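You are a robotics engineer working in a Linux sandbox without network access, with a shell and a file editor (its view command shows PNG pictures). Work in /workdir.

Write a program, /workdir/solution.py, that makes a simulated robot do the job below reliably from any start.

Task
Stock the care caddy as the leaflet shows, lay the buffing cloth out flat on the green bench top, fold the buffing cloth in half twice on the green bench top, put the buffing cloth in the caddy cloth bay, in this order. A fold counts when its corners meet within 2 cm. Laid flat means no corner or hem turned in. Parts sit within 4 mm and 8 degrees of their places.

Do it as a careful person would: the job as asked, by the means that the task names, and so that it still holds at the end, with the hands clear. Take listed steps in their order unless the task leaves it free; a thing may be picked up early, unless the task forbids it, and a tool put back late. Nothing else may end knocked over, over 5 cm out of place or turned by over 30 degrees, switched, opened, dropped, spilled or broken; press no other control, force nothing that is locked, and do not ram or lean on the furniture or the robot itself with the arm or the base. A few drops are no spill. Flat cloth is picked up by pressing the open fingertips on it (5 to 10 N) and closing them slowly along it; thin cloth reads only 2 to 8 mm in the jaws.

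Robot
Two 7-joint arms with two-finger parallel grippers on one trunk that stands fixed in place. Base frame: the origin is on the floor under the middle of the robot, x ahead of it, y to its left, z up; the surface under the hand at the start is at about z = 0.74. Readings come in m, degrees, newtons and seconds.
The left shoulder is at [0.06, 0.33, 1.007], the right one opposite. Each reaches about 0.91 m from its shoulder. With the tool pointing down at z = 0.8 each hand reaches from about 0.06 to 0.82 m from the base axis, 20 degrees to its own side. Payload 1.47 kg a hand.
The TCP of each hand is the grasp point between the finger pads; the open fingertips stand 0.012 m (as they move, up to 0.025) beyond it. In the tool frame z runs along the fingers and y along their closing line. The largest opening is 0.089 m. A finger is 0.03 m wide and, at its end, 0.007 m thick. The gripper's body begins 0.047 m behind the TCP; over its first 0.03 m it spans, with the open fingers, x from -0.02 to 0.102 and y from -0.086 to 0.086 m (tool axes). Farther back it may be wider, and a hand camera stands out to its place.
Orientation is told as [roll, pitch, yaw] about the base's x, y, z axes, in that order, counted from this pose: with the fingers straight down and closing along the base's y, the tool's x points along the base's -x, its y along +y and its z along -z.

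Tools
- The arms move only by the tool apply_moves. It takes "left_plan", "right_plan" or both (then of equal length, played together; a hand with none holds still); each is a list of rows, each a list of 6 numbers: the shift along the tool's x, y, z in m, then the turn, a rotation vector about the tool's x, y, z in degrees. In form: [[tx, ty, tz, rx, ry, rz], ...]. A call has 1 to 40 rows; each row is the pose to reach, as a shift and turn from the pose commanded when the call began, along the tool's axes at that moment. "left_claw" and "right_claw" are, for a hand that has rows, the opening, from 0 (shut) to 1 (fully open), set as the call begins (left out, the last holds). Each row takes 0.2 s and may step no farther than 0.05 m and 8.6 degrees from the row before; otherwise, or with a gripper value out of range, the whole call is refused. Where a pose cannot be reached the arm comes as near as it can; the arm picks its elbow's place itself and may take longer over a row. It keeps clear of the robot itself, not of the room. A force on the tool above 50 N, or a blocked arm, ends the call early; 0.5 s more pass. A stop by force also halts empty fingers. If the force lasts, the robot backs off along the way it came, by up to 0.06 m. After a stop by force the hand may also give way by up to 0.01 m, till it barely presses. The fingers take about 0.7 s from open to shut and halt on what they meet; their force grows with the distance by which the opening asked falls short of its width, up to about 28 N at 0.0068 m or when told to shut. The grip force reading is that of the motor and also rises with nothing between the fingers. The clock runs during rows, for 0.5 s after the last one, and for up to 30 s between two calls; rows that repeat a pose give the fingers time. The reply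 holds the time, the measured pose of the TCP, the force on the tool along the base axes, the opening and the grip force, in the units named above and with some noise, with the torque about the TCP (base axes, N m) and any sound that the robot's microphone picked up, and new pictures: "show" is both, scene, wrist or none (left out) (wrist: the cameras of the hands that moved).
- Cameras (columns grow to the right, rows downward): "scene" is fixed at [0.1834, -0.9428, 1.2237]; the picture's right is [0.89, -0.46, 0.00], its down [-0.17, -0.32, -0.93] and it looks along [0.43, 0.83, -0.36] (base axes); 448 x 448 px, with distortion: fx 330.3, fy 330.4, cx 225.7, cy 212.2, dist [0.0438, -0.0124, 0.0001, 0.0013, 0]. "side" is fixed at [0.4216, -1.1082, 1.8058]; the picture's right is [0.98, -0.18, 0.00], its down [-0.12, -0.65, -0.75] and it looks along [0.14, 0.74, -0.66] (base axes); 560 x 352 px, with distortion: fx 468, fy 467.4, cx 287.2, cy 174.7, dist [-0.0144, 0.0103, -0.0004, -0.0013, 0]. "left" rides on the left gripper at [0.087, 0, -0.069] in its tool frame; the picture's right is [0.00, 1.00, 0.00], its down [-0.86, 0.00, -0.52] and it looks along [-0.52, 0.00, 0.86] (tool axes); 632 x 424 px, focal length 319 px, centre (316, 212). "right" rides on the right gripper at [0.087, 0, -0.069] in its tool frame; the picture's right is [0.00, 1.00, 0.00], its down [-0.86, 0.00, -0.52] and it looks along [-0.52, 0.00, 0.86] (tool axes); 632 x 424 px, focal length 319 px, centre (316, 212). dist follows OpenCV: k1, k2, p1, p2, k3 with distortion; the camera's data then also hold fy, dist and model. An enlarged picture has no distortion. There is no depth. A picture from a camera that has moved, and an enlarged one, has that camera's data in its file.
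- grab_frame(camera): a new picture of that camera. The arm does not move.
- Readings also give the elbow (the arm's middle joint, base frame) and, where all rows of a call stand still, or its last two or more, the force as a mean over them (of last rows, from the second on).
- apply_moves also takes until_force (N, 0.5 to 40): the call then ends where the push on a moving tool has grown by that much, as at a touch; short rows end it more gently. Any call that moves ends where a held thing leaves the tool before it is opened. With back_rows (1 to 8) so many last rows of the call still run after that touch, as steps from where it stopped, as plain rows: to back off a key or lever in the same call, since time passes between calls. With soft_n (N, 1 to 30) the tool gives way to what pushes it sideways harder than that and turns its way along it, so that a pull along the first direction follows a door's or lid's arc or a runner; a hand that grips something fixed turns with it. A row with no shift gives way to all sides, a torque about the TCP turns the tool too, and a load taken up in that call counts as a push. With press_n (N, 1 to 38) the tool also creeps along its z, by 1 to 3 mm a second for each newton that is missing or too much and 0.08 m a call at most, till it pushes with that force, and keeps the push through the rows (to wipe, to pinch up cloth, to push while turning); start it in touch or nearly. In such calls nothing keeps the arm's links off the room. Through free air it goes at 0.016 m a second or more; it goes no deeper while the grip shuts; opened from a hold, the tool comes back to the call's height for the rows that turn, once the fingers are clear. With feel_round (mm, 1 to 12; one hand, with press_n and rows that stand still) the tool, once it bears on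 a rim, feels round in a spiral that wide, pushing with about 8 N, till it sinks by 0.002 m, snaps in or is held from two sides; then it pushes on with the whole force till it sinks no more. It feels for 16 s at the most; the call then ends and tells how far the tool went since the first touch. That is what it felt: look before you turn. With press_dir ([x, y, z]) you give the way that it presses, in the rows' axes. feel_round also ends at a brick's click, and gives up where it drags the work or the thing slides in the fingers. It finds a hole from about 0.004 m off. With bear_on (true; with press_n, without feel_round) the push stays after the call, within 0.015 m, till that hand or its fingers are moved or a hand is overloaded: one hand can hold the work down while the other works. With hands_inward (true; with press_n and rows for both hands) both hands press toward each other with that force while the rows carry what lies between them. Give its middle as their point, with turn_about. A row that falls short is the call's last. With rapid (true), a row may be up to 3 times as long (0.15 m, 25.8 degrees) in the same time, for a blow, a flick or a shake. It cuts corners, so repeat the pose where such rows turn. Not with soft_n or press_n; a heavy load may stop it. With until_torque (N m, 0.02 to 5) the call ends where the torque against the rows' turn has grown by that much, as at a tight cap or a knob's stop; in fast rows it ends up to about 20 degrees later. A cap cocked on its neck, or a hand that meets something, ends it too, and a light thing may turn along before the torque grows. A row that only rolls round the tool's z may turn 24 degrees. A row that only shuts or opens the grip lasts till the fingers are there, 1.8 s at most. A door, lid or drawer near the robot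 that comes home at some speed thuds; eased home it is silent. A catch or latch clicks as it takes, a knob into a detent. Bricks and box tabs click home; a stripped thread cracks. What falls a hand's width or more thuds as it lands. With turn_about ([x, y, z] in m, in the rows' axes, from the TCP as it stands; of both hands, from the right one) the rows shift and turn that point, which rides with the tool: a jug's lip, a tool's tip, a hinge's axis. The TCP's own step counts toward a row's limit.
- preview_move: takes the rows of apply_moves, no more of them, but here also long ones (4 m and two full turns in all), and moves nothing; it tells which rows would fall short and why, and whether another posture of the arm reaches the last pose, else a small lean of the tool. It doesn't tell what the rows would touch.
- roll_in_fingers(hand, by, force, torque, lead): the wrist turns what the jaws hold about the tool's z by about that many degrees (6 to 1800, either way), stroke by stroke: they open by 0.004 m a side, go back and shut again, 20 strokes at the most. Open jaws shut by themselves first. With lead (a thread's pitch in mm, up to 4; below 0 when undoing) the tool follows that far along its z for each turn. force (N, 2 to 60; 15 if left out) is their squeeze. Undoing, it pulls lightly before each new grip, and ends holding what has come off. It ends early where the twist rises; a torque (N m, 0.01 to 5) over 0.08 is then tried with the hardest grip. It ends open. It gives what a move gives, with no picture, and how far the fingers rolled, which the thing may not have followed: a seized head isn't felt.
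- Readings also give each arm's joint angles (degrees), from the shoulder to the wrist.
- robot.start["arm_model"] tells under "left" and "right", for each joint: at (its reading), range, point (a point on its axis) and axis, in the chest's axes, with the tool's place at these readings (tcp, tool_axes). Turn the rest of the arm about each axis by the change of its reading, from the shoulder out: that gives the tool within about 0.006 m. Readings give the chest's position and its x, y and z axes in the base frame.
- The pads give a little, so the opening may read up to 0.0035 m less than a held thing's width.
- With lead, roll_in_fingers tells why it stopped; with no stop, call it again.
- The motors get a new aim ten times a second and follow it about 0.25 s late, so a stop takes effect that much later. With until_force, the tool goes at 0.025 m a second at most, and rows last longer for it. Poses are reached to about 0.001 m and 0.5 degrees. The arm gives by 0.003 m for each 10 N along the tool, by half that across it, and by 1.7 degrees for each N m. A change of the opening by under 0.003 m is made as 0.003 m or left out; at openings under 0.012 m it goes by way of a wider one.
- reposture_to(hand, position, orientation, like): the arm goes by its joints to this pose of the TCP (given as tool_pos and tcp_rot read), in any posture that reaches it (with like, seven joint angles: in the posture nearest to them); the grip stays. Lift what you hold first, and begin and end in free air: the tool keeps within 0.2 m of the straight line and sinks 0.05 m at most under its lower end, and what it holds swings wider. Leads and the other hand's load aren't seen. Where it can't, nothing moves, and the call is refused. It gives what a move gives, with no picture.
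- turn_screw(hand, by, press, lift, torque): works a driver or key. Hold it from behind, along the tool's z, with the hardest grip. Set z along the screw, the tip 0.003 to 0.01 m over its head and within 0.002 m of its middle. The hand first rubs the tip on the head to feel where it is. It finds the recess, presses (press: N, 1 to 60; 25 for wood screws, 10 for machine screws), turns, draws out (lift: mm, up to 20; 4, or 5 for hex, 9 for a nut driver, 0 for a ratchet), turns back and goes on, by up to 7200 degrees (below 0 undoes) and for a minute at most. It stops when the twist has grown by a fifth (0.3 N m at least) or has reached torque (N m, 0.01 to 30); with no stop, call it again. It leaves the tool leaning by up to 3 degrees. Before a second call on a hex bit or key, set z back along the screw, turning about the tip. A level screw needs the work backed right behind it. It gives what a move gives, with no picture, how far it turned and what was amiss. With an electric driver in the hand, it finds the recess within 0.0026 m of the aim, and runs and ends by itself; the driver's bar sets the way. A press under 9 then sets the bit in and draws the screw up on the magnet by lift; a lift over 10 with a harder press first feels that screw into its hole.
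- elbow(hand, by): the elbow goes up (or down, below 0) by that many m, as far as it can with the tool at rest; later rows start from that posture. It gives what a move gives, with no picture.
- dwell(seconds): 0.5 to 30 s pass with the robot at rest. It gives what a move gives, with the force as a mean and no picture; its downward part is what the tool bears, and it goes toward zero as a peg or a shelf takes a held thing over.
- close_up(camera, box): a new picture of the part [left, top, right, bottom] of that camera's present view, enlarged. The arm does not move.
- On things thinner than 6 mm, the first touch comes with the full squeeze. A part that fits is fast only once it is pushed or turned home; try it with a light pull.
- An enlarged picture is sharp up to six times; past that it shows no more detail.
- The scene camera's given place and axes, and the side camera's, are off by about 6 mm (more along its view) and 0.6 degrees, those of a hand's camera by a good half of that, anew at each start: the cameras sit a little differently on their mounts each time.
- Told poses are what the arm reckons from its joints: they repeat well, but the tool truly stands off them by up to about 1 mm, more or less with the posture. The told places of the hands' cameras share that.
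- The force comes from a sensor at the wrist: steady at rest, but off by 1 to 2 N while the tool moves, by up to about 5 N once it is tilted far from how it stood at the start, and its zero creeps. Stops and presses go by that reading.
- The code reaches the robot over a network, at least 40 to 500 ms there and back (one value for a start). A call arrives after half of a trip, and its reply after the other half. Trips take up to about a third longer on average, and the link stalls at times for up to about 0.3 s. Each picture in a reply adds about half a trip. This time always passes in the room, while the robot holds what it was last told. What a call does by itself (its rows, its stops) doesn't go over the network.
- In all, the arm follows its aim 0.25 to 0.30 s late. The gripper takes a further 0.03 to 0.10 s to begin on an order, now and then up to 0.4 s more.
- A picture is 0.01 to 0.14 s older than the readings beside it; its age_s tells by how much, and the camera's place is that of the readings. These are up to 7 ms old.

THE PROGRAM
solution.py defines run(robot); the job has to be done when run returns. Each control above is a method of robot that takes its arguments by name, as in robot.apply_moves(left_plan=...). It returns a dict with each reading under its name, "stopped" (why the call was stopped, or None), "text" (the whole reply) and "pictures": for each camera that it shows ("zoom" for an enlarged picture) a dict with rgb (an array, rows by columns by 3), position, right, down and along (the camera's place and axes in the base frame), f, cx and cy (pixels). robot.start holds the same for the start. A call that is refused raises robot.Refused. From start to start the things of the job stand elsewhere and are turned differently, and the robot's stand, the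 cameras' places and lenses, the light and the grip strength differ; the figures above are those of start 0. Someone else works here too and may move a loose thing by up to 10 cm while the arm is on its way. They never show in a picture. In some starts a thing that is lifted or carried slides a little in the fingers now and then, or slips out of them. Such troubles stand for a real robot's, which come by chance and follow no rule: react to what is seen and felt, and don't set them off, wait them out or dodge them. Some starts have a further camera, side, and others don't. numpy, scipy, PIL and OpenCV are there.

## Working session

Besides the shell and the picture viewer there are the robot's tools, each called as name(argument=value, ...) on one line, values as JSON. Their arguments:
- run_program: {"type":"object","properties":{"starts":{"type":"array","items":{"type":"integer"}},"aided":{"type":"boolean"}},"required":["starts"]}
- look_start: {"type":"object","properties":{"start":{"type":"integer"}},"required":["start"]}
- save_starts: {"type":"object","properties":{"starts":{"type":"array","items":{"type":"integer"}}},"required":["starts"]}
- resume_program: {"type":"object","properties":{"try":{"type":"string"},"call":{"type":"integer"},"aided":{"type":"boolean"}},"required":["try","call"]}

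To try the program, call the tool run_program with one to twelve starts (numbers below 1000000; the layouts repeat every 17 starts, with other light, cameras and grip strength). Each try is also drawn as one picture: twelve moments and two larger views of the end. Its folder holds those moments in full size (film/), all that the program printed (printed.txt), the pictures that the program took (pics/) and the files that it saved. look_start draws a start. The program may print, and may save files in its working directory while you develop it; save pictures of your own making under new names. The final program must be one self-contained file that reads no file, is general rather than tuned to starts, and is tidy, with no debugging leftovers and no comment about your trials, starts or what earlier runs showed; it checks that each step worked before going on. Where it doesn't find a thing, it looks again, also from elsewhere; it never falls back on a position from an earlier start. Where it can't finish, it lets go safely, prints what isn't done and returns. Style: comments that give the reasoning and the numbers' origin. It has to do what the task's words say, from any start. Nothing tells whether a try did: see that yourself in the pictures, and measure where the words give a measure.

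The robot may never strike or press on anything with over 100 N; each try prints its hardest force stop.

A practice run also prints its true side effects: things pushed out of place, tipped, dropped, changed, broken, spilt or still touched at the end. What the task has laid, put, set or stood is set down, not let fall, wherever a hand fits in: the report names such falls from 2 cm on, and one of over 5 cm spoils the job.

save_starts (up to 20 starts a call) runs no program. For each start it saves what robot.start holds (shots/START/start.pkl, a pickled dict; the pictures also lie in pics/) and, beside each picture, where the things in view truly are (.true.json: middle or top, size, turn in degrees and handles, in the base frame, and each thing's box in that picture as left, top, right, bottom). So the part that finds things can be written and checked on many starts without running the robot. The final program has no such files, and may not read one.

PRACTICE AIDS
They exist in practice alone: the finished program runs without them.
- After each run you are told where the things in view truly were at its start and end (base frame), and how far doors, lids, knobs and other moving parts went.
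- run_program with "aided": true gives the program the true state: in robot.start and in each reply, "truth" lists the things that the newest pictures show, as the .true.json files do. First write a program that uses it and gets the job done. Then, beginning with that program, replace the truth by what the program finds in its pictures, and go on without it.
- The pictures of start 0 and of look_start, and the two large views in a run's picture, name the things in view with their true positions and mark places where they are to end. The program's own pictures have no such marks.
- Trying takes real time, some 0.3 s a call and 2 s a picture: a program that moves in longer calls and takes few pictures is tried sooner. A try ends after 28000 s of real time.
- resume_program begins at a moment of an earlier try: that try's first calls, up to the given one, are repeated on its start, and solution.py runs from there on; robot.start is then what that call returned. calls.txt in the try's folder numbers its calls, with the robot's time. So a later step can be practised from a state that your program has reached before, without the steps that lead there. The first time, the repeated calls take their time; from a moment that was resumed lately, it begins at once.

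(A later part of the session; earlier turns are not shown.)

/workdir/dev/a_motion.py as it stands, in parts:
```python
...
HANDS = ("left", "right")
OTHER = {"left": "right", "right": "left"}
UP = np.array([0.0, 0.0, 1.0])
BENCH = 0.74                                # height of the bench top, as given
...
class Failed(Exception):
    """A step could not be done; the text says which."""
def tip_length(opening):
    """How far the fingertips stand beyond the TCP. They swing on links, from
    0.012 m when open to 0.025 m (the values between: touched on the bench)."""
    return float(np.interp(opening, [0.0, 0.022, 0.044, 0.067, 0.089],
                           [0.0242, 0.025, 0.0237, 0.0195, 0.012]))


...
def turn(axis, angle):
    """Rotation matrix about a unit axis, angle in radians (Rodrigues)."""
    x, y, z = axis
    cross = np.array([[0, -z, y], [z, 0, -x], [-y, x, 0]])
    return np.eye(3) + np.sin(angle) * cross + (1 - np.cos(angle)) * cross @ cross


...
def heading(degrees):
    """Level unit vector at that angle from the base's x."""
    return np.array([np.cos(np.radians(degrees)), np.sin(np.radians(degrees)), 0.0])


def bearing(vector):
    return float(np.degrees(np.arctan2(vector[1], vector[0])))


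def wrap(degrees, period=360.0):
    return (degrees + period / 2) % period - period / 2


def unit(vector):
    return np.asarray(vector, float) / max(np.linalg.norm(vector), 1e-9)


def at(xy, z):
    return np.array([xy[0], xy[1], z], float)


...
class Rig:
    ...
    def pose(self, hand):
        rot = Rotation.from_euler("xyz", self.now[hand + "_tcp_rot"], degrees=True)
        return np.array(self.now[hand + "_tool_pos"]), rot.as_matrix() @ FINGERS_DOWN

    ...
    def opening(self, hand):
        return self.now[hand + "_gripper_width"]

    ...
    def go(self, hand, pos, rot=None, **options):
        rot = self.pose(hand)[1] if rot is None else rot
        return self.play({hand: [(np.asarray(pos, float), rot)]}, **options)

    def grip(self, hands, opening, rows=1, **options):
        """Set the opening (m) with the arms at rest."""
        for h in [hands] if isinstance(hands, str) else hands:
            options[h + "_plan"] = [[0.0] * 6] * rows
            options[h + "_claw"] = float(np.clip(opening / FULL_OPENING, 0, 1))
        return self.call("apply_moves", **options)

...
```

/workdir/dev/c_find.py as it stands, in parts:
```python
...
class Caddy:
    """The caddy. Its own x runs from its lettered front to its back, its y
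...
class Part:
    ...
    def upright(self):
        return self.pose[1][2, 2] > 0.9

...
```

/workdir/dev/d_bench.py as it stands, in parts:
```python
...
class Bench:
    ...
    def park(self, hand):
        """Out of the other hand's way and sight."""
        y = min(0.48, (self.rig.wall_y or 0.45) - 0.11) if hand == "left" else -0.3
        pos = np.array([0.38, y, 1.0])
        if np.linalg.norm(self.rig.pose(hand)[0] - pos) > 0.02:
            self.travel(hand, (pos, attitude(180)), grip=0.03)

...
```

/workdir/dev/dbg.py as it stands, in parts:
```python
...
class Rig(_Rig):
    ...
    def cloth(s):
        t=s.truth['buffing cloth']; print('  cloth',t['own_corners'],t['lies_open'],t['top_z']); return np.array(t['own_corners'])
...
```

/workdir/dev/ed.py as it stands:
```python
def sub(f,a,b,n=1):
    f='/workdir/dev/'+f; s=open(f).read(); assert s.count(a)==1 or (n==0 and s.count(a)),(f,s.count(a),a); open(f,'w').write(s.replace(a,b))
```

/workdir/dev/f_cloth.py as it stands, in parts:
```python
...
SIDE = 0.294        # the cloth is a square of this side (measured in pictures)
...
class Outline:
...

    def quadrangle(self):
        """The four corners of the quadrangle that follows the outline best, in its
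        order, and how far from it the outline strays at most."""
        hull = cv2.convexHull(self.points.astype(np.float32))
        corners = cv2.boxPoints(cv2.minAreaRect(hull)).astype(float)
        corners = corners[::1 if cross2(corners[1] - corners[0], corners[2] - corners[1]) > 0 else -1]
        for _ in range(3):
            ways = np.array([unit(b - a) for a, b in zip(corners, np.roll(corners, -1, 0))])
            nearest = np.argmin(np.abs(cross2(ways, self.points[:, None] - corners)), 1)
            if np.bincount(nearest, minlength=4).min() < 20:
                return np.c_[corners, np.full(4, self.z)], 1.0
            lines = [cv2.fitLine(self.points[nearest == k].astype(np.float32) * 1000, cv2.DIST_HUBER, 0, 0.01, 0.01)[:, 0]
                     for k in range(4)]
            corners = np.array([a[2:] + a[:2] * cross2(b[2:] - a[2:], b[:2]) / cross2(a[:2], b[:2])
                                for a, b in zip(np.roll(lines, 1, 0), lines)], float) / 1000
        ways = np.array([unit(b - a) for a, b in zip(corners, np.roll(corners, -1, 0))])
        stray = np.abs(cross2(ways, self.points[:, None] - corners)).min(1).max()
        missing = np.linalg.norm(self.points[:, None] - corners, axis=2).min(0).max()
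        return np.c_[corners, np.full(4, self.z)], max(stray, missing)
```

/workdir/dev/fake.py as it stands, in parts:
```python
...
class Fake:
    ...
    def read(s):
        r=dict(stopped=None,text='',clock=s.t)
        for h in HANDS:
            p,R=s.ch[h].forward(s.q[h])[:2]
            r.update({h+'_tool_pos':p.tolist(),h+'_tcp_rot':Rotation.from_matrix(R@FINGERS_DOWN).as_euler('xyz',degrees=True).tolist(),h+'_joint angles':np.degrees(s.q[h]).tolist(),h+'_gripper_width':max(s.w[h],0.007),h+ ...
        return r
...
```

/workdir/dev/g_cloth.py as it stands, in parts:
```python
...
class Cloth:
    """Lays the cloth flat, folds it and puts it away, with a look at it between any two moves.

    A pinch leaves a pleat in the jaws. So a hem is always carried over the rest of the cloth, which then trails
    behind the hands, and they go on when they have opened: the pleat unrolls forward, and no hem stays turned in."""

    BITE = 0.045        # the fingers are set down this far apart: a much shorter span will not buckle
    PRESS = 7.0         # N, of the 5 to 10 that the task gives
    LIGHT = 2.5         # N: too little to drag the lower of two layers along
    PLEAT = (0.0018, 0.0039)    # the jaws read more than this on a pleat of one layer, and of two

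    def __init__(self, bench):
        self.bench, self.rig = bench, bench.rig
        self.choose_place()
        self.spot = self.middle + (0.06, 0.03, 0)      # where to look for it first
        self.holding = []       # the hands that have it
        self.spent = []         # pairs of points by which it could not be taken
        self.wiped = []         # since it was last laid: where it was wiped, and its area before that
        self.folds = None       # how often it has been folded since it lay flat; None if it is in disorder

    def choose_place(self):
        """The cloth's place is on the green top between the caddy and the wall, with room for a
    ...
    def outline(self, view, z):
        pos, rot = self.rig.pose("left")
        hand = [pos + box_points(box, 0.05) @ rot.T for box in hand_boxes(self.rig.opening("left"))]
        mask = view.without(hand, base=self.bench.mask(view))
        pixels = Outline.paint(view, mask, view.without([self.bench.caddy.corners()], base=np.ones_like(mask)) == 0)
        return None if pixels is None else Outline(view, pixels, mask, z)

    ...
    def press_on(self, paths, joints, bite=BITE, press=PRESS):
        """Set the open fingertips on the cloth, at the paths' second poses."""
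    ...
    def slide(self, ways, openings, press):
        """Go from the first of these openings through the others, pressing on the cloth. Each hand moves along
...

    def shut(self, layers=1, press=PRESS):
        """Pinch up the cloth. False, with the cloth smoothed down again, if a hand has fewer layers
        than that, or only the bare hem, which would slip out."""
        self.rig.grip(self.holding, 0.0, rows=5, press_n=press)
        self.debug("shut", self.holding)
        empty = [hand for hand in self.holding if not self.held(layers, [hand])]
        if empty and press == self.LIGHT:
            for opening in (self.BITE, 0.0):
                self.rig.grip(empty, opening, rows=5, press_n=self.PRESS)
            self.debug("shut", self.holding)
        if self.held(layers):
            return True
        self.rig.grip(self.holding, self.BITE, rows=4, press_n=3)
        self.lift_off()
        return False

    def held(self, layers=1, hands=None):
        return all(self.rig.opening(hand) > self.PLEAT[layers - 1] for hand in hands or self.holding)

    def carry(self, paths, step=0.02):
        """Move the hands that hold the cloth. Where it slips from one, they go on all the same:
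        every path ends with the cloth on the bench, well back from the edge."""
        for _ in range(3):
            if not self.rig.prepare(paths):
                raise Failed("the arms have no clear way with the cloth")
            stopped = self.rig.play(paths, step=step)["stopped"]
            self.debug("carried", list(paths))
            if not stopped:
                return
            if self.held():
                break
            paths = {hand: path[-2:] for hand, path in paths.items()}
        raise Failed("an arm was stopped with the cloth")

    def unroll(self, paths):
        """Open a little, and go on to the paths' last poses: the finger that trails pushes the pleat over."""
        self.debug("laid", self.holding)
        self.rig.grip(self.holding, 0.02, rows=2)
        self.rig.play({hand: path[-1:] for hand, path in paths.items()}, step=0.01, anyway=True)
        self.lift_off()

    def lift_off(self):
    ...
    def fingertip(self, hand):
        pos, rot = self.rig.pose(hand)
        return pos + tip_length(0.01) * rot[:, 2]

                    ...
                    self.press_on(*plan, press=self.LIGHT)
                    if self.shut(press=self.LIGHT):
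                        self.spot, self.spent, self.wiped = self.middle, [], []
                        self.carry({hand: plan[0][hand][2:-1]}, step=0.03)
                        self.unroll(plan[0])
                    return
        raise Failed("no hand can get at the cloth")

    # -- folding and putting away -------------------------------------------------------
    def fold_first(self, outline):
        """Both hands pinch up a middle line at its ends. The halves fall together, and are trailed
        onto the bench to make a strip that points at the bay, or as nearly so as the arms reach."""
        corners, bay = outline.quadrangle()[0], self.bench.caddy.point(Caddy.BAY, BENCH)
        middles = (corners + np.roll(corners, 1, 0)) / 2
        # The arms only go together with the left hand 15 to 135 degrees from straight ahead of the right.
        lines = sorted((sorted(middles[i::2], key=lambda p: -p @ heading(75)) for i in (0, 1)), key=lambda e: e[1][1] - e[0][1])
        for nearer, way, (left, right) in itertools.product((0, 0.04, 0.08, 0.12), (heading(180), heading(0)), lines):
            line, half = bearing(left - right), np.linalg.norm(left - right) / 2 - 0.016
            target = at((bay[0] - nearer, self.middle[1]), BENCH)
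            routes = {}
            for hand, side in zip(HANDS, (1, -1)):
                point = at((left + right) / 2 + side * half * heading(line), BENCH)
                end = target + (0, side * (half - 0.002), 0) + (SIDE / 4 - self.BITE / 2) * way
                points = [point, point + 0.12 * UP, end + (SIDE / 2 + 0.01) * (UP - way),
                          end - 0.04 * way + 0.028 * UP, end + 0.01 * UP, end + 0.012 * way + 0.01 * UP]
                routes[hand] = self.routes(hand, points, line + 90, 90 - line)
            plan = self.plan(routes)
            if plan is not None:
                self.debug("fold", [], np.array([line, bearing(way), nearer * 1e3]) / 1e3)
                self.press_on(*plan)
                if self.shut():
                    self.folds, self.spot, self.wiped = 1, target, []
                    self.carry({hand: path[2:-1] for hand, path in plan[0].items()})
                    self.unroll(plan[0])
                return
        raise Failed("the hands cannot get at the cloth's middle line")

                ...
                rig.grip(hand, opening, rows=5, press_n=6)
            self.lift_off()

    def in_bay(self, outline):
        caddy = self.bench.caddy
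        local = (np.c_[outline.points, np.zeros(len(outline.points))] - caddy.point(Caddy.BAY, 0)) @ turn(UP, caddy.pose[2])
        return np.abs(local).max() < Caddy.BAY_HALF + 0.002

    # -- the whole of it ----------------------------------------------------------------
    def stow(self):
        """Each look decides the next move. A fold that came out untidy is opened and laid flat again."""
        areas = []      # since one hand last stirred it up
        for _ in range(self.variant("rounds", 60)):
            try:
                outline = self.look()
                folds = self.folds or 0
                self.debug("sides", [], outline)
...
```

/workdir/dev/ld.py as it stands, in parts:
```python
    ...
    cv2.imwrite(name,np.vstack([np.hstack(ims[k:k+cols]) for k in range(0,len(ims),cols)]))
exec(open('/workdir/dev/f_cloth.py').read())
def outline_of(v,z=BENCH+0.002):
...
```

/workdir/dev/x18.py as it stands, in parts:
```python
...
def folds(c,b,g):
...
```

View /workdir/v/a.png

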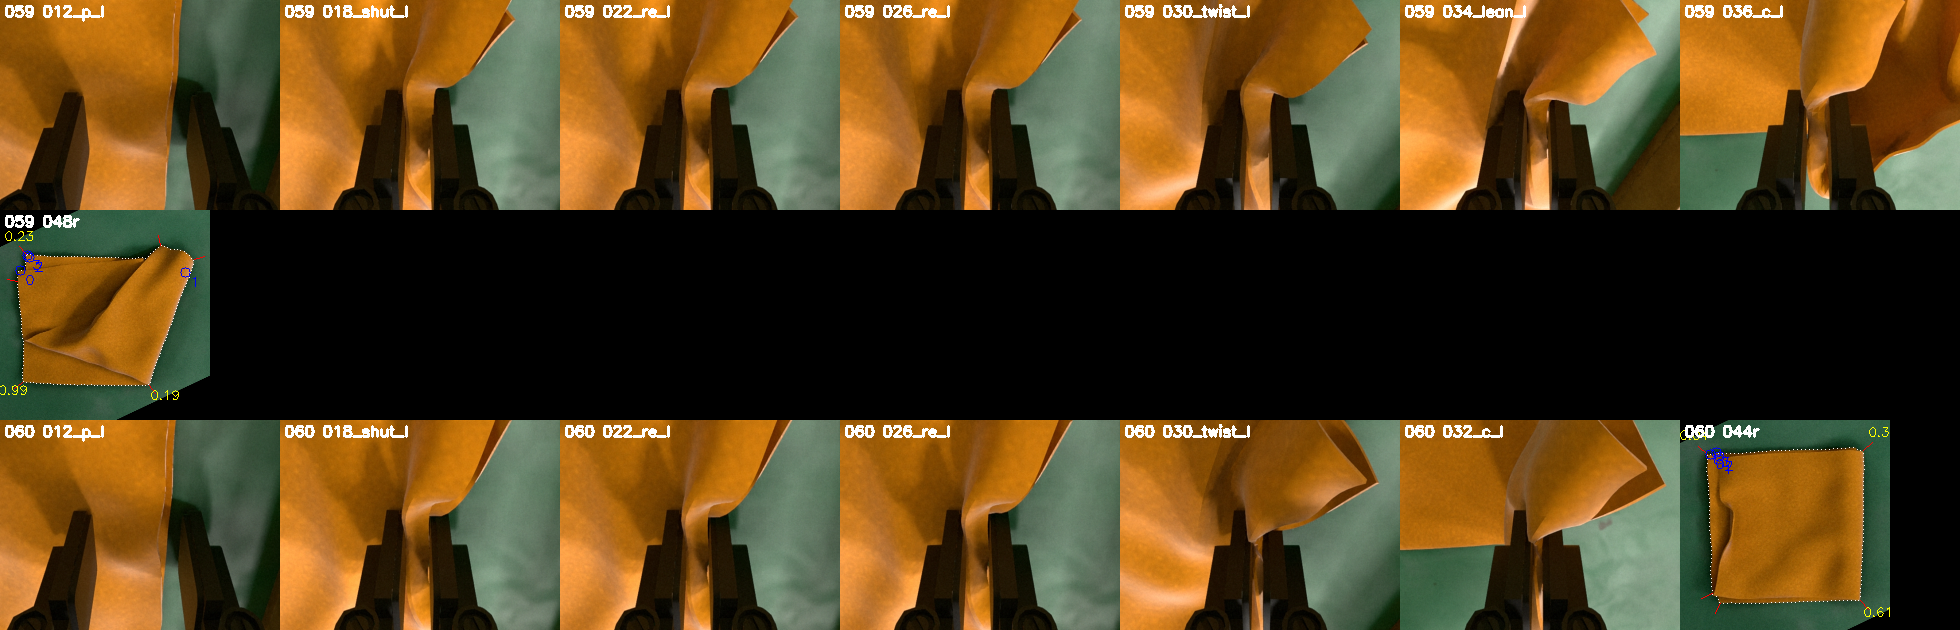

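```bash
cd /workdir; cat > /tmp/new.py <<'E'
    # -- folding and putting away -------------------------------------------------------
    def fold_first(self, outline):
        """Both hands pinch up a middle line at its ends. The halves fall together, and are trailed
        onto the bench to make a strip that lies across in front of the robot."""
        middles = outline.middles()
        # The arms only go together with the left hand 15 to 135 degrees from straight ahead of the right.
        lines = sorted((sorted(middles[i::2], key=lambda p: -p @ heading(75)) for i in (0, 1)), key=lambda e: e[1][1] - e[0][1])
        for way, farther, (left, right) in itertools.product((heading(180), heading(0)), (0.02, -0.02, 0.06), lines):
            line, half = bearing(left - right), np.linalg.norm(left - right) / 2 - 0.016
            target = self.middle + (farther, 0, 0)
            routes = {}
            for hand, side in zip(HANDS, (1, -1)):
                point = at((left + right) / 2 + side * half * heading(line), BENCH)
                end = target + (0, side * (half - 0.002), 0) + (SIDE / 4 - self.BITE / 2) * way
                points = [point, point + 0.12 * UP, end + (SIDE / 2 + 0.01) * (UP - way),
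                          end - 0.04 * way + 0.028 * UP, end + 0.01 * UP, end + 0.012 * way + 0.01 * UP]
                routes[hand] = self.routes(hand, points, line + 90, 90 - line)
            plan = self.plan(routes)
            if plan is not None:
                self.debug("fold", [], np.array([line, bearing(way), farther * 1e3]) / 1e3)
                self.press_on(*plan)
                if self.shut():
                    self.folds, self.spine, self.spot, self.wiped = 1, way, target, []
                    self.carry({hand: path[2:-1] for hand, path in plan[0].items()})
                    self.unroll(plan[0])
                return
        raise Failed("the hands cannot get at the cloth's middle line")

    def fold_again(self, outline):
        """One hand takes an end of the strip, and lays it on the other end: on the one by the caddy, if it can."""
        middles, taken = outline.middles(), self.variant("taken2", 0.028)
        ends = sorted(max(middles[0::2], middles[1::2], key=lambda e: np.linalg.norm(e[0] - e[1])), key=lambda p: -p[1])
        for hem, target in (ends, ends[::-1]):
            way = unit(target - hem)
            start, end = at(hem + taken * way, BENCH), at(target - taken * way, BENCH)
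            # An arc of this height keeps the half that is turned over just slack, so that the other half lies still.
            arc = [start + share * (end - start) + 0.357 * np.linalg.norm(end - start) * UP for share in (0.35, 0.65)]
            points = arc + [end + 0.012 * UP, end + (taken + 0.02) * way + 0.008 * UP]
            plan = self.edge_plan(hem, way, taken, [(points, 0)])
            if plan is not None:
                self.debug("again", [], hem, (len(plan[0].get("left", ())) / 1e3,))
                if self.scoop(plan, way, taken):
                    self.folds, self.spot, self.wiped = 2, (hem + 3 * target) / 4, []
                    self.carry({hand: path[2:-1] for hand, path in plan[0].items()})
                    self.unroll(plan[0])
                return
        raise Failed("neither hand can get at an end of the folded cloth")

    def put_away(self, outline):
        """Lift the folded cloth by the side of its first fold, and trail it into the bay. Bent that way, its layers
        can't shift on each other, as the second fold joins them all along one side. It goes over the rim hanging free."""
        self.bench.check_caddy()
        caddy, taken, corners = self.bench.caddy, self.variant("taken3", 0.03), outline.quadrangle()[0]
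        i = np.argmax(outline.middles() @ self.spine)
        edge, out = at(outline.middles()[i], BENCH), unit(np.cross(corners[i] - corners[i - 1], UP))
        held, bay = 0.75 * taken, caddy.point(Caddy.BAY, Caddy.BAY_FLOOR)       # so much of it is in the jaws
        hanging, courses = SIDE / 2 - held, []
        for turned in sorted(wrap(np.degrees(caddy.pose[2]) + 90 * np.arange(4) - bearing(out)), key=abs):
            way = heading(bearing(out) + turned)
            end = bay + (SIDE / 4 - held) * way
            courses.append(([edge - (taken + 0.02) * out + 0.06 * UP, edge - (taken + 0.07) * out + (hanging + 0.065) * UP,
                             at(end - hanging * way, BENCH + hanging + 0.065), end - hanging * way + (hanging + 0.015) * UP,
                             end - 0.035 * way + 0.05 * UP, end + 0.014 * UP, bay + 0.065 * way + 0.014 * UP], turned))
        plan = self.edge_plan(edge, -out, taken, courses)
        if plan is None:
            raise Failed("neither hand has a clear way to the bay")
        self.debug("away", [], edge, (len(plan[0].get("left", ())) / 1e3,))
        if self.scoop(plan, -out, taken):
            self.spot, self.wiped = bay, []
            self.carry({hand: path[2:-1] for hand, path in plan[0].items()})
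            self.unroll(plan[0])

    def edge_plan(self, edge, inward, taken, courses):
        """A plan for one hand to take so much of an edge, and to go on by one of the courses (points
        and a turn); or None. The hand is chosen that stays more upright."""
        point = at(edge + (taken - self.BESIDE) / 2 * inward, BENCH)
        options = [(round(path[1][1][2, 2] + path[-1][1][2, 2] + abs(turned) / 3000, 2), hand, path)
                   for hand in HANDS[::-1] for points, turned in courses
                   for path in self.routes(hand, [point] + points, bearing(inward), turned, (taken + self.BESIDE, 0.02))]
        for _, hand, path in sorted(options, key=lambda o: o[0]):
            self.bench.park(OTHER[hand])
            plan = self.plan({hand: [path]})
            if plan is not None:
                return plan
        return None

    def scoop(self, plan, inward, taken):
        """Pinch up all the layers at an edge; from above, a pinch gets the top one alone. One finger holds them down, and
        the other, set on the bench beside the edge, pushes them up into a pleat. False, with the hand clear, if that fails."""
        rig, bite, ((hand, path),) = self.rig, taken + self.BESIDE, plan[0].items()
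        # Tipped by 2 degrees, the outer finger is lower by the layers' thickness under the inner one.
        path[1] = path[1][0], turn(np.cross(inward, UP), np.radians(2)) @ path[1][1]
        self.press_on(*plan, bite=bite, press=5)
        self.slide({hand: inward}, np.linspace(bite, 0, 5), 5)
        rig.grip(hand, 0, rows=4, press_n=5)
        self.debug("scoop", [hand])
        # The hem may butt on the outer finger and prop the jaws open. Met aslant, it folds.
        for twist in (20, -20, 35):
            if rig.opening(hand) > self.PROPPED:
                rig.grip(hand, 0.018, rows=3, press_n=2)
                rot = turn(UP, np.radians(twist)) @ path[1][1]
                rig.go(hand, self.fingertip(hand) - tip_length(0.01) * rot[:, 2], rot, anyway=True)
                rig.grip(hand, 0, rows=5, press_n=5)
                self.debug("scoop", [hand])
        if self.variant("least", 0.0025) < rig.opening(hand) <= self.PROPPED:
            return True
        self.slide({hand: -inward}, np.linspace(0.012, bite + 0.01, 4), 3)
        self.lift_off()
        return False

    def in_bay(self, outline):
        caddy = self.bench.caddy
        local = (np.c_[outline.points, np.zeros(len(outline.points))] - caddy.point(Caddy.BAY, 0)) @ turn(UP, caddy.pose[2])
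        return np.abs(local).max() < Caddy.BAY_HALF + 0.002

E
python3 - <<'E'
exec(open('/workdir/dev/ed.py').read())
p='/workdir/dev/g_cloth.py'; s=open(p).read()
a=s.index('    # -- folding and putting away'); b=s.index('    # -- the whole of it')
open(p,'w').write(s[:a]+open('/tmp/new.py').read()+s[b:])
sub('g_cloth.py','''    PLEAT = (0.0018, 0.0039)    # the jaws read more than this on a pleat of one layer, and of two
''','''    PLEAT = 0.0018      # the jaws read more than this on a pleat,
    PROPPED = 0.0075    # and no more than this, unless a hem stands across between them
    BESIDE = 0.008      # a finger that is to miss the cloth is set down this far from its edge
''')
sub('g_cloth.py','def shut(self, layers=1, press=PRESS):\n        """Pinch up the cloth. False, with the cloth smoothed down again, if a hand has fewer layers\n        than that, or only the bare hem, which would slip out."""','def shut(self, press=PRESS):\n        """Pinch up the cloth. False, with the cloth smoothed down again, if a hand\n        has nothing, or only the bare hem, which would slip out."""')
sub('g_cloth.py','self.held(layers, [hand])','self.held([hand])')
sub('g_cloth.py','self.held(layers):','self.held():')
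sub('g_cloth.py','''def held(self, layers=1, hands=None):
        return all(self.rig.opening(hand) > self.PLEAT[layers - 1] for''','''def held(self, hands=None):
        return all(self.rig.opening(hand) > self.PLEAT for''')
sub('g_cloth.py','''None if it is in disorder
''','''None if it is in disorder
        self.spine = None       # the way that its first fold faces
''')
sub('f_cloth.py','''    def quadrangle(self):''','''    def middles(self):
        """The middles of the quadrangle's sides; each lies before the corner of the same number."""
        corners = self.quadrangle()[0]
        return (corners + np.roll(corners, 1, 0)) / 2

    def quadrangle(self):''')
E
cat dev/e_stock.py; cat dev/t_plan.py dev/fake.py | head -90
```

```text
# ---------------------------------------------------------------------------
# Stocking the caddy. The right hand does it all: only it reaches the pockets.
# ---------------------------------------------------------------------------
class Grasp:
    """A way to hold a part: the hand turned by `yaw` about the part's axis and
    tipped by `pitch` about its closing line, which leaves the pads flat on it.
    `pos` and `rot` are the hand's pose in the part's frame."""

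    PLAY = 0.011        # the jaws come down this much wider than the part

    def __init__(self, part, yaw, pitch):
        shape = part.shape
        self.part, self.yaw, self.pitch = part, yaw, pitch
        self.width = 2 * (shape.radius + np.abs(heading(yaw + 90)[:2]) @ shape.core)
        self.rot = attitude(yaw, pitch, yaw + 180)
        tip = tip_length(self.width)
        if part.upright():
            # The middle of what the pads touch lies on the part's axis, and no
            # corner of a fingertip (0.016 m from its middle) comes lower than `hold`.
            behind = min(0.02, (shape.height - part.hold) / 2)
            height = part.hold + behind * -self.rot[2, 2] + 0.016 * abs(self.rot[2, 0])
            self.pos = height * UP - (tip - behind) * self.rot[:, 2]
        else:
            # On a part that lies, the lower corner of the fingertips stops 2 mm
            # over what it lies on (a part's own x then points down).
            rise = 0.002 + 0.016 * abs(self.rot[0, 0]) - shape.radius - shape.core[0]
            self.pos = np.array([-max(rise, -0.012), 0, 0.5 * shape.height]) - tip * self.rot[:, 2]
        self.origin = None      # at the moment it was taken: a picture, the hand's pose and the part's

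    def hand_at(self, foot, axes):
        return foot + axes @ self.pos, axes @ self.rot

    def part_at(self, pos, rot):
        axes = rot @ self.rot.T
        return pos - axes @ self.pos, axes

    def correct(self, hand, part):
        """Take these poses of the hand and of the part for the grasp."""
        self.pos, self.rot = (hand[0] - part[0]) @ part[1], part[1].T @ hand[1]

    def points(self):
        """The part's surface in the tool's frame."""
        mesh = self.part.shape.mesh[:, ::4]
        mesh = np.concatenate([mesh] + [mesh[:-1] + s * np.diff(mesh, axis=0) for s in (0.25, 0.5, 0.75)])
        return (mesh.reshape(-1, 3) - self.pos) @ self.rot


class Stocker:
    ENOUGH = 0.012      # more clearance than this is no better

    def __init__(self, bench):
        self.bench, self.rig = bench, bench.rig

    def stock(self):
        """Fill the pockets in the leaflet's order. A part that slips, or that
        someone moves, is looked for and taken afresh."""
        for part in self.bench.parts:
            for _ in range(10):
                if not part.seated:
                    self.stow(part)
            if not part.seated:
                raise Failed(f"the {part.name} is not in its pocket")

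    def stow(self, part):
        """One try at a part."""
        if part.pose is None:
            self.bench.hunt(part)
        grasp = self.plan(part)
        if not self.pick(grasp):
            return
        if not (self.insert(grasp) if part.upright() else self.stand_up(grasp)):
            self.put_back(grasp)
            self.bench.hunt(part, self.rig.pose("right")[0])
        # A part may also have dropped into its pocket.
        if part.upright() and np.linalg.norm((part.pose[0] - part.seat(self.bench.caddy)[0])[:2]) < 0.03:
            self.check_seat(part)

    # -- choosing how to hold and turn --------------------------------------------
    def choose(self, part, options, opening):
        """Of (key, hand pose) options, the key of the one that is clearest of
        the neighbours and, that given, the least turn away; None if none fits."""
        points, now, rated = hand_points(opening), self.rig.pose("right")[1], []
        for key, pose in options:
            room = min(self.bench.clearance(points, [pose], part), self.ENOUGH)
            rated.append((room - 0.0006 * np.linalg.norm(rotvec(now.T @ pose[1])), room, key, pose))
        for _, room, key, (pos, rot) in sorted(rated, key=lambda r: -r[0]):
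            if room > 0.0015 and self.rig.fits("right", [(pos, rot), (pos + 0.04 * UP, rot)]):
                return key
        return None

    def goal(self, grasp):
        """Where the part is to go, as a pose: into its pocket, turned in any way
        that fits; a fallen part is first stood on a free spot of the bench."""
        part, caddy = grasp.part, self.bench.caddy
        if part.upright():
            foot, axes = part.seat(caddy)
            poses = [(foot, axes @ turn(UP, a)) for a in np.radians(np.arange(0, 360, 10 if part.round else 180))]
        else:
            spots = self.bench.free_spots(part)
            poses = [(foot, turn(UP, a)) for foot in spots for a in np.radians(np.arange(0, 360, 20))]
        return self.choose(part, [(pose, grasp.hand_at(*pose)) for pose in poses], grasp.width + 0.007)

    def plan(self, part):
        """A grasp that fits both where the part is and where it is to go."""
        if part.upright():
            yaws = range(0, 360, 10 if part.round else 90)
            choices = [[(yaw, pitch) for yaw in yaws for pitch in {size, -size}] for size in (0, 12, 24, 36)]
        else:
            # Half of the quarter turn is taken before it, half after.
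            choices = [[(0, size), (180, -size)] for size in (55, 65, 45, 75, 90)]
        for choice in choices:
            grasps = [Grasp(part, *angles) for angles in choice]
            for width in sorted({round(g.width, 4) for g in grasps}):
                options = [(g, g.hand_at(*part.pose)) for g in grasps if round(g.width, 4) == width]
                for _ in range(2):
                    grasp = self.choose(part, options, width + Grasp.PLAY)
                    if grasp is not None and self.goal(grasp) is not None:
                        return grasp
                    options = [option for option in options if option[0] is not grasp]
        raise Failed(f"the hand cannot get at the {part.name}")

    # -- picking ----------------------------------------------------------------
    def over(self, pose, height=HOVER):
        pose = at(pose[0], max(height, pose[0][2] + 0.03)), pose[1]
        return self.bench.leant("right", *pose) or pose

    def pick(self, grasp):
        """Take the part. False if it is not where it was, or the way is not clear any more."""
        bench, rig, part = self.bench, self.rig, grasp.part
        opening, before = grasp.width + Grasp.PLAY, part.pose
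        bench.travel("right", self.over(grasp.hand_at(*before)), grip=opening, hold=1)
        if part not in bench.note_parts(hand_view(rig, "right"), [p for p in bench.parts if not p.seated]):
            bench.hunt(part)
            return False
        if part.pose[1][:, 0] @ before[1][:, 0] < -0.7:      # the eraser looks alike from both ends
            part.pose = part.pose[0], turn(UP, np.pi) @ part.pose[1]
        pos, rot = grasp.hand_at(*part.pose)
        if (np.linalg.norm(part.pose[0] - before[0]) > 0.012 or np.abs(part.pose[1] - before[1]).max() > 0.3
                or bench.clearance(hand_points(opening), [(pos, rot)], part) < 0.0012):
            return False
        # Quickly to just over the part, then slowly enough to stop at a touch.
        top = max(body[:, 2].max() for body in part.shape.bodies(*part.pose))
        above = at(pos, top + tip_length(opening) + 0.012), rot
        rig.play({"right": [self.over((pos, rot), rig.pose("right")[0][2]), above]})
        stopped = rig.go("right", pos, rot, step=0.01, until_force=5)["stopped"]
        view = hand_view(rig, "right")
        pose, agreed = part.refine(view, view.free, part.pose, 0.005)
        self.debug0(locals())
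        if not stopped and agreed > 0.3 and np.linalg.norm(pose[0] - part.pose[0]) < 0.003:
            rig.grip("right", 0.0)
            if abs(rig.opening("right") - grasp.width + 0.0015) < 0.004:
                self.note_grasp(grasp, (pose[0] + part.pose[0]) / 2)
                return True
            rig.grip("right", opening)
        rig.go("right", *above)
        return False

    def note_grasp(self, grasp, foot):
        """Record how the part sits in the jaws, which have drawn it to their middle."""
        part, (pos, rot) = grasp.part, self.rig.pose("right")
        closing, axes = at(rot[:, 1], 0), part.pose[1]
        if not (part.round and part.upright()):
            axes = turn(UP, np.radians(bearing(closing) - bearing(axes @ grasp.rot[:, 1]))) @ axes
        foot = foot + closing * ((pos - foot) @ closing)
        # The pocket will be judged by the camera, so the middle is taken as that sees it.
        view = hand_view(self.rig, "right")
        shift = part.shape.fit(view, lambda v: (foot + v[0] * closing, axes), [0.0], view.free, prior=300)[0]
        part.pose = foot + np.clip(shift[0], -0.001, 0.001) * closing, axes
        grasp.correct((pos, rot), part.pose)
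        grasp.origin = view, (pos, rot), part.pose
        self.dy = shift[0]

    def holds(self, grasp, view):
        """Whether the part is still held well enough; the grasp is brought up to date.
        The camera rides with the hand, so unless the part has slid or turned between
        the pads, its edges and print are on the same pixels as when it was taken."""
        rig, shape = self.rig, grasp.part.shape
        if abs(rig.opening("right") - grasp.width + 0.0015) > 0.004:
            return False
        first, (pos, rot), (foot, axes) = grasp.origin
        pivot = pos + (tip_length(grasp.width) - 0.012) * rot[:, 2]
        points, normals = foot + shape.surface[0] @ axes.T, shape.surface[1] @ axes.T
        points = points[(((first.pos - points) * normals).sum(1) > 0)
                        & (first.sample(first.free, first.project(points)) > 0.99)]
        before, after = first.sample(first.edges(), first.project(points)), view.edges()
        before = unit(before - before.mean())

        def moved(values):
            tipped = turn(rot[:, 1], values[1])
            return tipped, pivot - tipped @ (pivot + values[0] * axes[:, 2])

        def score(rows):
            pixels = first.project(np.array([points @ r.T + p for r, p in map(moved, rows)], np.float32))
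            seen = view.sample(after, pixels)
            seen -= seen.mean(1, keepdims=True)
            return seen @ before / np.maximum(np.linalg.norm(seen, axis=1), 1e-6)

        trials = level_grid((-0.003, -0.2), (0.016, 0.2), (0.001, 0.02), 0).reshape(-1, 3)[:, :2]
        values, match = climb(score, trials[np.argmax(score(trials))], (0.0005, 0.01))
        still = score(np.zeros((1, 2)))[0]
        self.debug(locals())
        if match < still + 0.1:
            values = np.zeros(2)
        if match < 0.4 or values[0] > 0.014 or abs(values[1]) > 0.19:
            return False
        tipped, shift = moved(values)
        grasp.correct((pos, rot), (tipped @ foot + shift, tipped @ axes))
        return True

    # -- carrying and putting down ------------------------------------------------
    def carry(self, grasp, goal):
        """Take the part to that pose, as low as the other things allow: it falls less if it slips."""
        bench, rig = self.bench, self.rig
        start, end = rig.pose("right"), grasp.hand_at(*goal)
        points = np.vstack([hand_points(grasp.width, 0.016), grasp.points()])
        needed = min(0.8 * bench.clearance(points, [end], grasp.part), self.ENOUGH)
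        for raised in np.arange(0.006, 0.15, 0.012):
            path = [bench.leant("right", at(start[0], max(start[0][2], end[0][2] + raised)), start[1]),
                    bench.leant("right", end[0] + raised * UP, end[1]), end]
            lifted = None if None in path else rig.way({"right": path[:1]}, lenient=True)[1]
            spins = lifted and rig.way({"right": path[1:]}, lifted, lenient=True)[0]
            print("     carry",round(raised,3),[p is None for p in path],spins) if spins is None else 0
            if spins is not None:
                rows = rig.rows({"right": path[0]}, {"right": path[1:2]}, 0.008, 4.0, spins)["right"]
                if bench.clearance(points, rows, grasp.part) >= min(needed, 0.8 * bench.clearance(points, path[:1], grasp.part)):
                    return not (rig.go("right", *path[0], step=0.02)["stopped"]
                                or rig.play({"right": path[1:]}, step=0.03, hold=1)["stopped"])
        return False

    def insert(self, grasp):
        """Carry the part to its pocket and lower it in. False if it is still in the hand, or lost."""
        bench, rig, part = self.bench, self.rig, grasp.part
        goal = self.goal(grasp)
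        if goal is None or not self.carry(grasp, (at(goal[0], Caddy.TOP + 0.016), goal[1])):
            print('     no carry',goal is None)
            return False
        # Pocket and part are seen by one camera from the same distance, so its errors and the arm's drop out.
        view = hand_view(rig, "right")
        if not self.holds(grasp, view):
            return False
        part.pose = grasp.part_at(*rig.pose("right"))
        if not bench.recheck_caddy(view):
            return False
        seat, axes = part.seat(bench.caddy)[0], goal[1]
        if not part.round:
            axes = bench.caddy.axes() @ turn(UP, np.pi * (axes[:, 0] @ bench.caddy.axes()[:, 0] < 0))
        # The hand wanders by about 0.5 mm, so a part that catches on the rim gets a second
        # try at the same place, and then at places round it, as far apart as the pocket's play.
        misses = [np.zeros(3)] * 2 + [0.0015 * heading(a) for a in (0, 180, 60, 240, 120, 300)]
        for miss in misses + [0.003 * heading(a) for a in range(0, 360, 45)]:
            above, down = (grasp.hand_at(at(seat + miss, z), axes) for z in (Caddy.TOP + 0.003, seat[2] - 0.003))
            rig.play({"right": [(at(rig.pose("right")[0], max(above[0][2], rig.pose("right")[0][2])), above[1]),
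                                above]}, step=0.02)
            rig.go("right", *down, step=0.005, until_force=5)
            self.debug2(locals())
            if rig.opening("right") < grasp.width - 0.006:
                return False
            # On the rim the rounded foot sinks by 4 mm at most.
            if grasp.part_at(*rig.pose("right"))[0][2] < Caddy.TOP - 0.008:
                self.release(grasp, grasp.width + 0.007)
                part.pose = seat, axes
                return True
        return False

    def stand_up(self, grasp):
        """Turn a fallen part upright in the air and stand it on the bench."""
        rig, part = self.rig, grasp.part
        goal = self.goal(grasp)
        if goal is None:
            return False
        end = grasp.hand_at(*goal)
        high = HOVER + 0.06
        path = [(at(rig.pose("right")[0], high), rig.pose("right")[1]), (at(end[0], high), end[1]),
                (end[0] + 0.02 * UP, end[1])]
        lifted = rig.way({"right": path[:1]})[1]
        if lifted is None or rig.way({"right": path[1:]}, lifted)[0] is None:
            return False
        if rig.go("right", *path[0], step=0.025)["stopped"] or rig.play({"right": path[1:]}, step=0.025)["stopped"]:
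            return False
        rig.go("right", end[0] - 0.005 * UP, end[1], step=0.005, until_force=4)
        self.release(grasp, grasp.width + 0.014)
        part.pose = goal
        return True

    def release(self, grasp, opening):
        """Open, and draw the hand straight up off the part."""
        self.rig.grip("right", opening)
        pos, rot = self.rig.pose("right")
        self.rig.play({"right": [(pos + 0.04 * UP, rot), self.over((pos, rot), HOVER + 0.015)]}, hold=1)

    def put_back(self, grasp):
        """Set whatever is still in the jaws down where the part came from. It
        may hang far lower than it was taken, so the hand feels its way down."""
        rig = self.rig
        if rig.opening("right") > 0.005:
            (pos, rot), origin = rig.pose("right"), grasp.origin[1]
            if np.linalg.norm((pos - origin[0])[:2]) > 0.005:
                high = HOVER + 0.07
                rig.go("right", *self.over((pos, rot), high), step=0.025)
                rig.play({"right": [self.over(origin, high), (origin[0] + 0.06 * UP, origin[1])]}, step=0.025)
            rig.go("right", *origin, step=0.01, until_force=4)
        self.release(grasp, grasp.width + Grasp.PLAY)
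        grasp.part.pose = None

    def check_seat(self, part):
        """Look whether the part stands in its pocket; if not, find where it is."""
        bench, rig = self.bench, self.rig
        for yaw in (None, 200, 100, 290):
            part.pose, part.seated = part.seat(bench.caddy), True
            if yaw is not None:
                bench.travel("right", self.over((part.pose[0], attitude(yaw)), HOVER + 0.015), hold=1)
            view = hand_view(rig, "right")
            bench.recheck_caddy(view)
            if bench.shows_seated(view, part):
                return
        part.seated = False
        bench.hunt(part)
import os
exec(open('/workdir/dev/fake.py').read())
Cloth.variant=lambda s,k,d:d
def dbg(s,tag,hands,*a):
    if tag in('chose','fold','away','wipe'): print(' ',*[(np.array(x)*1e3).round().astype(int).tolist() for x in (a if tag=='wipe' else a[-1:])],end='')
    if tag=='stretched': print(' span%.2f'%(s.rig.pose('left')[0][1]-s.rig.pose('right')[0][1]),end='')
    if tag=='shut': print('  ',*[f"{h[0]}:yaw{bearing(-s.rig.pose(h)[1][:,0])%360:.0f} ln{np.degrees(np.arccos(-s.rig.pose(h)[1][2,2])):.0f} sw{np.degrees(Chain.swivel(s.rig.chain[h].forward(s.rig.joints()[h])[2])):.0f}" for h in hands],end='')
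Cloth.debug=dbg
def mk(poly,only=None):
    c=np.mean(poly,0); R=attitude(180); v=View(dict(rgb=np.full((600,600,3),100,np.uint8),f=600,cx=300,cy=300,position=at(c,1.24),right=[0,-1,0],down=[-1,0,0],along=[0,0,-1]))
    px=np.zeros((600,600),np.uint8); cv2.fillPoly(px,[v.project(np.array([at(p,BENCH) for p in poly])).round().astype(np.int32)],1)
    o=Outline(v,px,v.free,BENCH+0.002); T=o.tips()
    if only is not None: T=[t for t in T if min(np.linalg.norm(t.point-poly[i]) for i in only)<0.02]
    o.tips=lambda:T; return o
_prep=Rig.prepare
def prep(g,paths):
    x=_prep(g,paths)
    if len(paths)==2 and not x:
        J=g.joints(); print('prep',x,round(g.room(J,paths),4),[np.degrees(q).round() for q in J.values()])
        rows=g.rows({h:g.pose(h) for h in paths},paths,0.05,12.)
        for ps in zip(*rows.values()):
            J=dict(J,**{h:g.chain[h].solve(J[h],*p) for h,p in zip(rows,ps)})
            if any(q is None for q in J.values()): print('unreach',ps); break
            print('   ',[(p[0]*1000).round() for p in ps],[round(np.degrees(Chain.swivel(g.chain[h].forward(J[h])[2]))) for h in J],round(g.slack(J,rows),2),round(g.room(J,rows),4),np.degrees(J['left']).round())
    return x
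Rig.prepare=prep
for n in map(int,sys.argv[1:]):
    r,b,g=setup(n); c=Cloth(b); print('\nstart',n,round(c.front,3),round(c.right,3),b.leaflet,end='')
    def look():
        b.park('left'); P=c.viewpoint(c.spot); b.travel('right',P); print(' view',(P[0]+P[1]@CAMERA_AT-c.spot)[:2].round(2),end='')
    def step(name,f):
        t=time.time(); t1=r.t; k=r.rep; print('\n ',name,end='')
        try: look(); x=f()
        except Failed as e: print(' FAILED',e,end=''); c.holding=[]
        else: print(' ->',x,end='')
        print(f' cpu{time.time()-t:.1f} sim{r.t-t1:.0f} rep{r.rep-k}',end='')
    h=at(r.T['buffing cloth']['centre'],BENCH); m=c.middle; S=SIDE/2
    H=[h+(0.03,0.12,0),h+(-0.06,0.02,0),h+(-0.02,-0.1,0),h+(0.06,-0.02,0)]
    if 'F' not in os.environ: step('trail',lambda:c.trail(mk(H)))
    C=[m+(-S,S,0),m+(-S,-S,0),m+(S,-S,0),m+(S,S,0)]
    for nm,only in (('near',(0,1)),('far',(2,3)))*('F' not in os.environ): step(nm,lambda:c.lay_out(mk(C,only)))
    def rect(t,w,a,b): u=np.cross(w,UP); return [t+i*a/2*w+j*b/2*u for i,j in ((1,1),(1,-1),(-1,-1),(-1,1))]
    def wp(fl):
        o=mk(C); o.flaps=lambda:fl; c.wiped=[]; return c.wipe(o)
    if 'F' not in os.environ:
        step('wipefar',lambda:wp([(m+(S-0.08,s*(S-0.04),0),0) for s in (1,-1)]))
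        step('wipenear',lambda:wp([(m+(-S+0.06,s*(S-0.04),0),180) for s in (1,-1)]))
        for i in range(4): step('wipec%d'%i,lambda:wp([(m+0.72*(C[i]-m),bearing(C[i]-m))]))
    c.folds=0; step('fold1',lambda:c.fold_first(mk(C)))
    if c.folds==1: step('fold2',lambda:c.fold_again(mk(rect(c.spot,heading(0),S,SIDE))))
    if c.folds==2: step('bay',lambda:c.put_away(mk(rect(c.spot,heading(0),S,S))))
# kinematic stand-in for the robot, for trying plans offline
import sys,pickle,glob,json,time
exec(''.join(open(f).read() for f in sorted(glob.glob('/workdir/dev/[a-h]_*.py'))))
np.set_printoptions(precision=3,suppress=True,linewidth=170)
class Fake:
    def __init__(s,n):
        s.start=pickle.load(open(f'/workdir/shots/{n}/start.pkl','rb')); s.T={}
        for f in glob.glob(f'/workdir/shots/{n}/pics/*.true.json'):
            for t in json.load(open(f))['things']: s.T[t['name']]=t
        s.ch={h:Chain(s.start['arm_model'][h],np.array(s.start['chest position'])) for h in HANDS}
        s.q={h:np.radians(s.start[h+'_joint angles']) for h in HANDS}; s.w={h:0.089 for h in HANDS}; s.t=0; s.rep=0
    def read(s):
        r=dict(stopped=None,text='',clock=s.t)
        for h in HANDS:
            p,R=s.ch[h].forward(s.q[h])[:2]
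            r.update({h+'_tool_pos':p.tolist(),h+'_tcp_rot':Rotation.from_matrix(R@FINGERS_DOWN).as_euler('xyz',degrees=True).tolist(),h+'_joint angles':np.degrees(s.q[h]).tolist(),h+'_gripper_width':max(s.w[h],0.007),h+'_wrist_force':[0,0,0]})
        return r
    def apply_moves(s,**k):
        for h in HANDS:
            if h+'_plan' in k:
                p,R=s.ch[h].forward(s.q[h])[:2]; rows=k[h+'_plan']
                if k.get('until_force')==2.0: rows=rows[:3]
                for row in rows:
                    q=s.ch[h].solve(s.q[h],p+R@row[:3],R@Rotation.from_rotvec(row[3:],degrees=True).as_matrix(),rounds=20); s.q[h]=s.q[h] if q is None else q
                if h+'_claw' in k: s.w[h]=k[h+'_claw']*0.089
        s.t+=0.2*len(rows)+0.7
        return s.read()
    def reposture_to(s,hand,position,orientation,like):
        s.q[hand]=np.radians(like); s.t+=2; s.rep+=1; return s.read()
def setup(n):
    r=Fake(n); b=Bench(r); g=b.rig; c=r.T['care caddy']['centre']; b.caddy=Caddy([c[0],c[1],0]); b.front=c[0]-0.254; g.wall_y=c[1]+0.667
    for p in b.parts: p.pose=p.seat(b.caddy); p.seated=True
    b.get_ready()
    b.park('left'); return r,b,g
```

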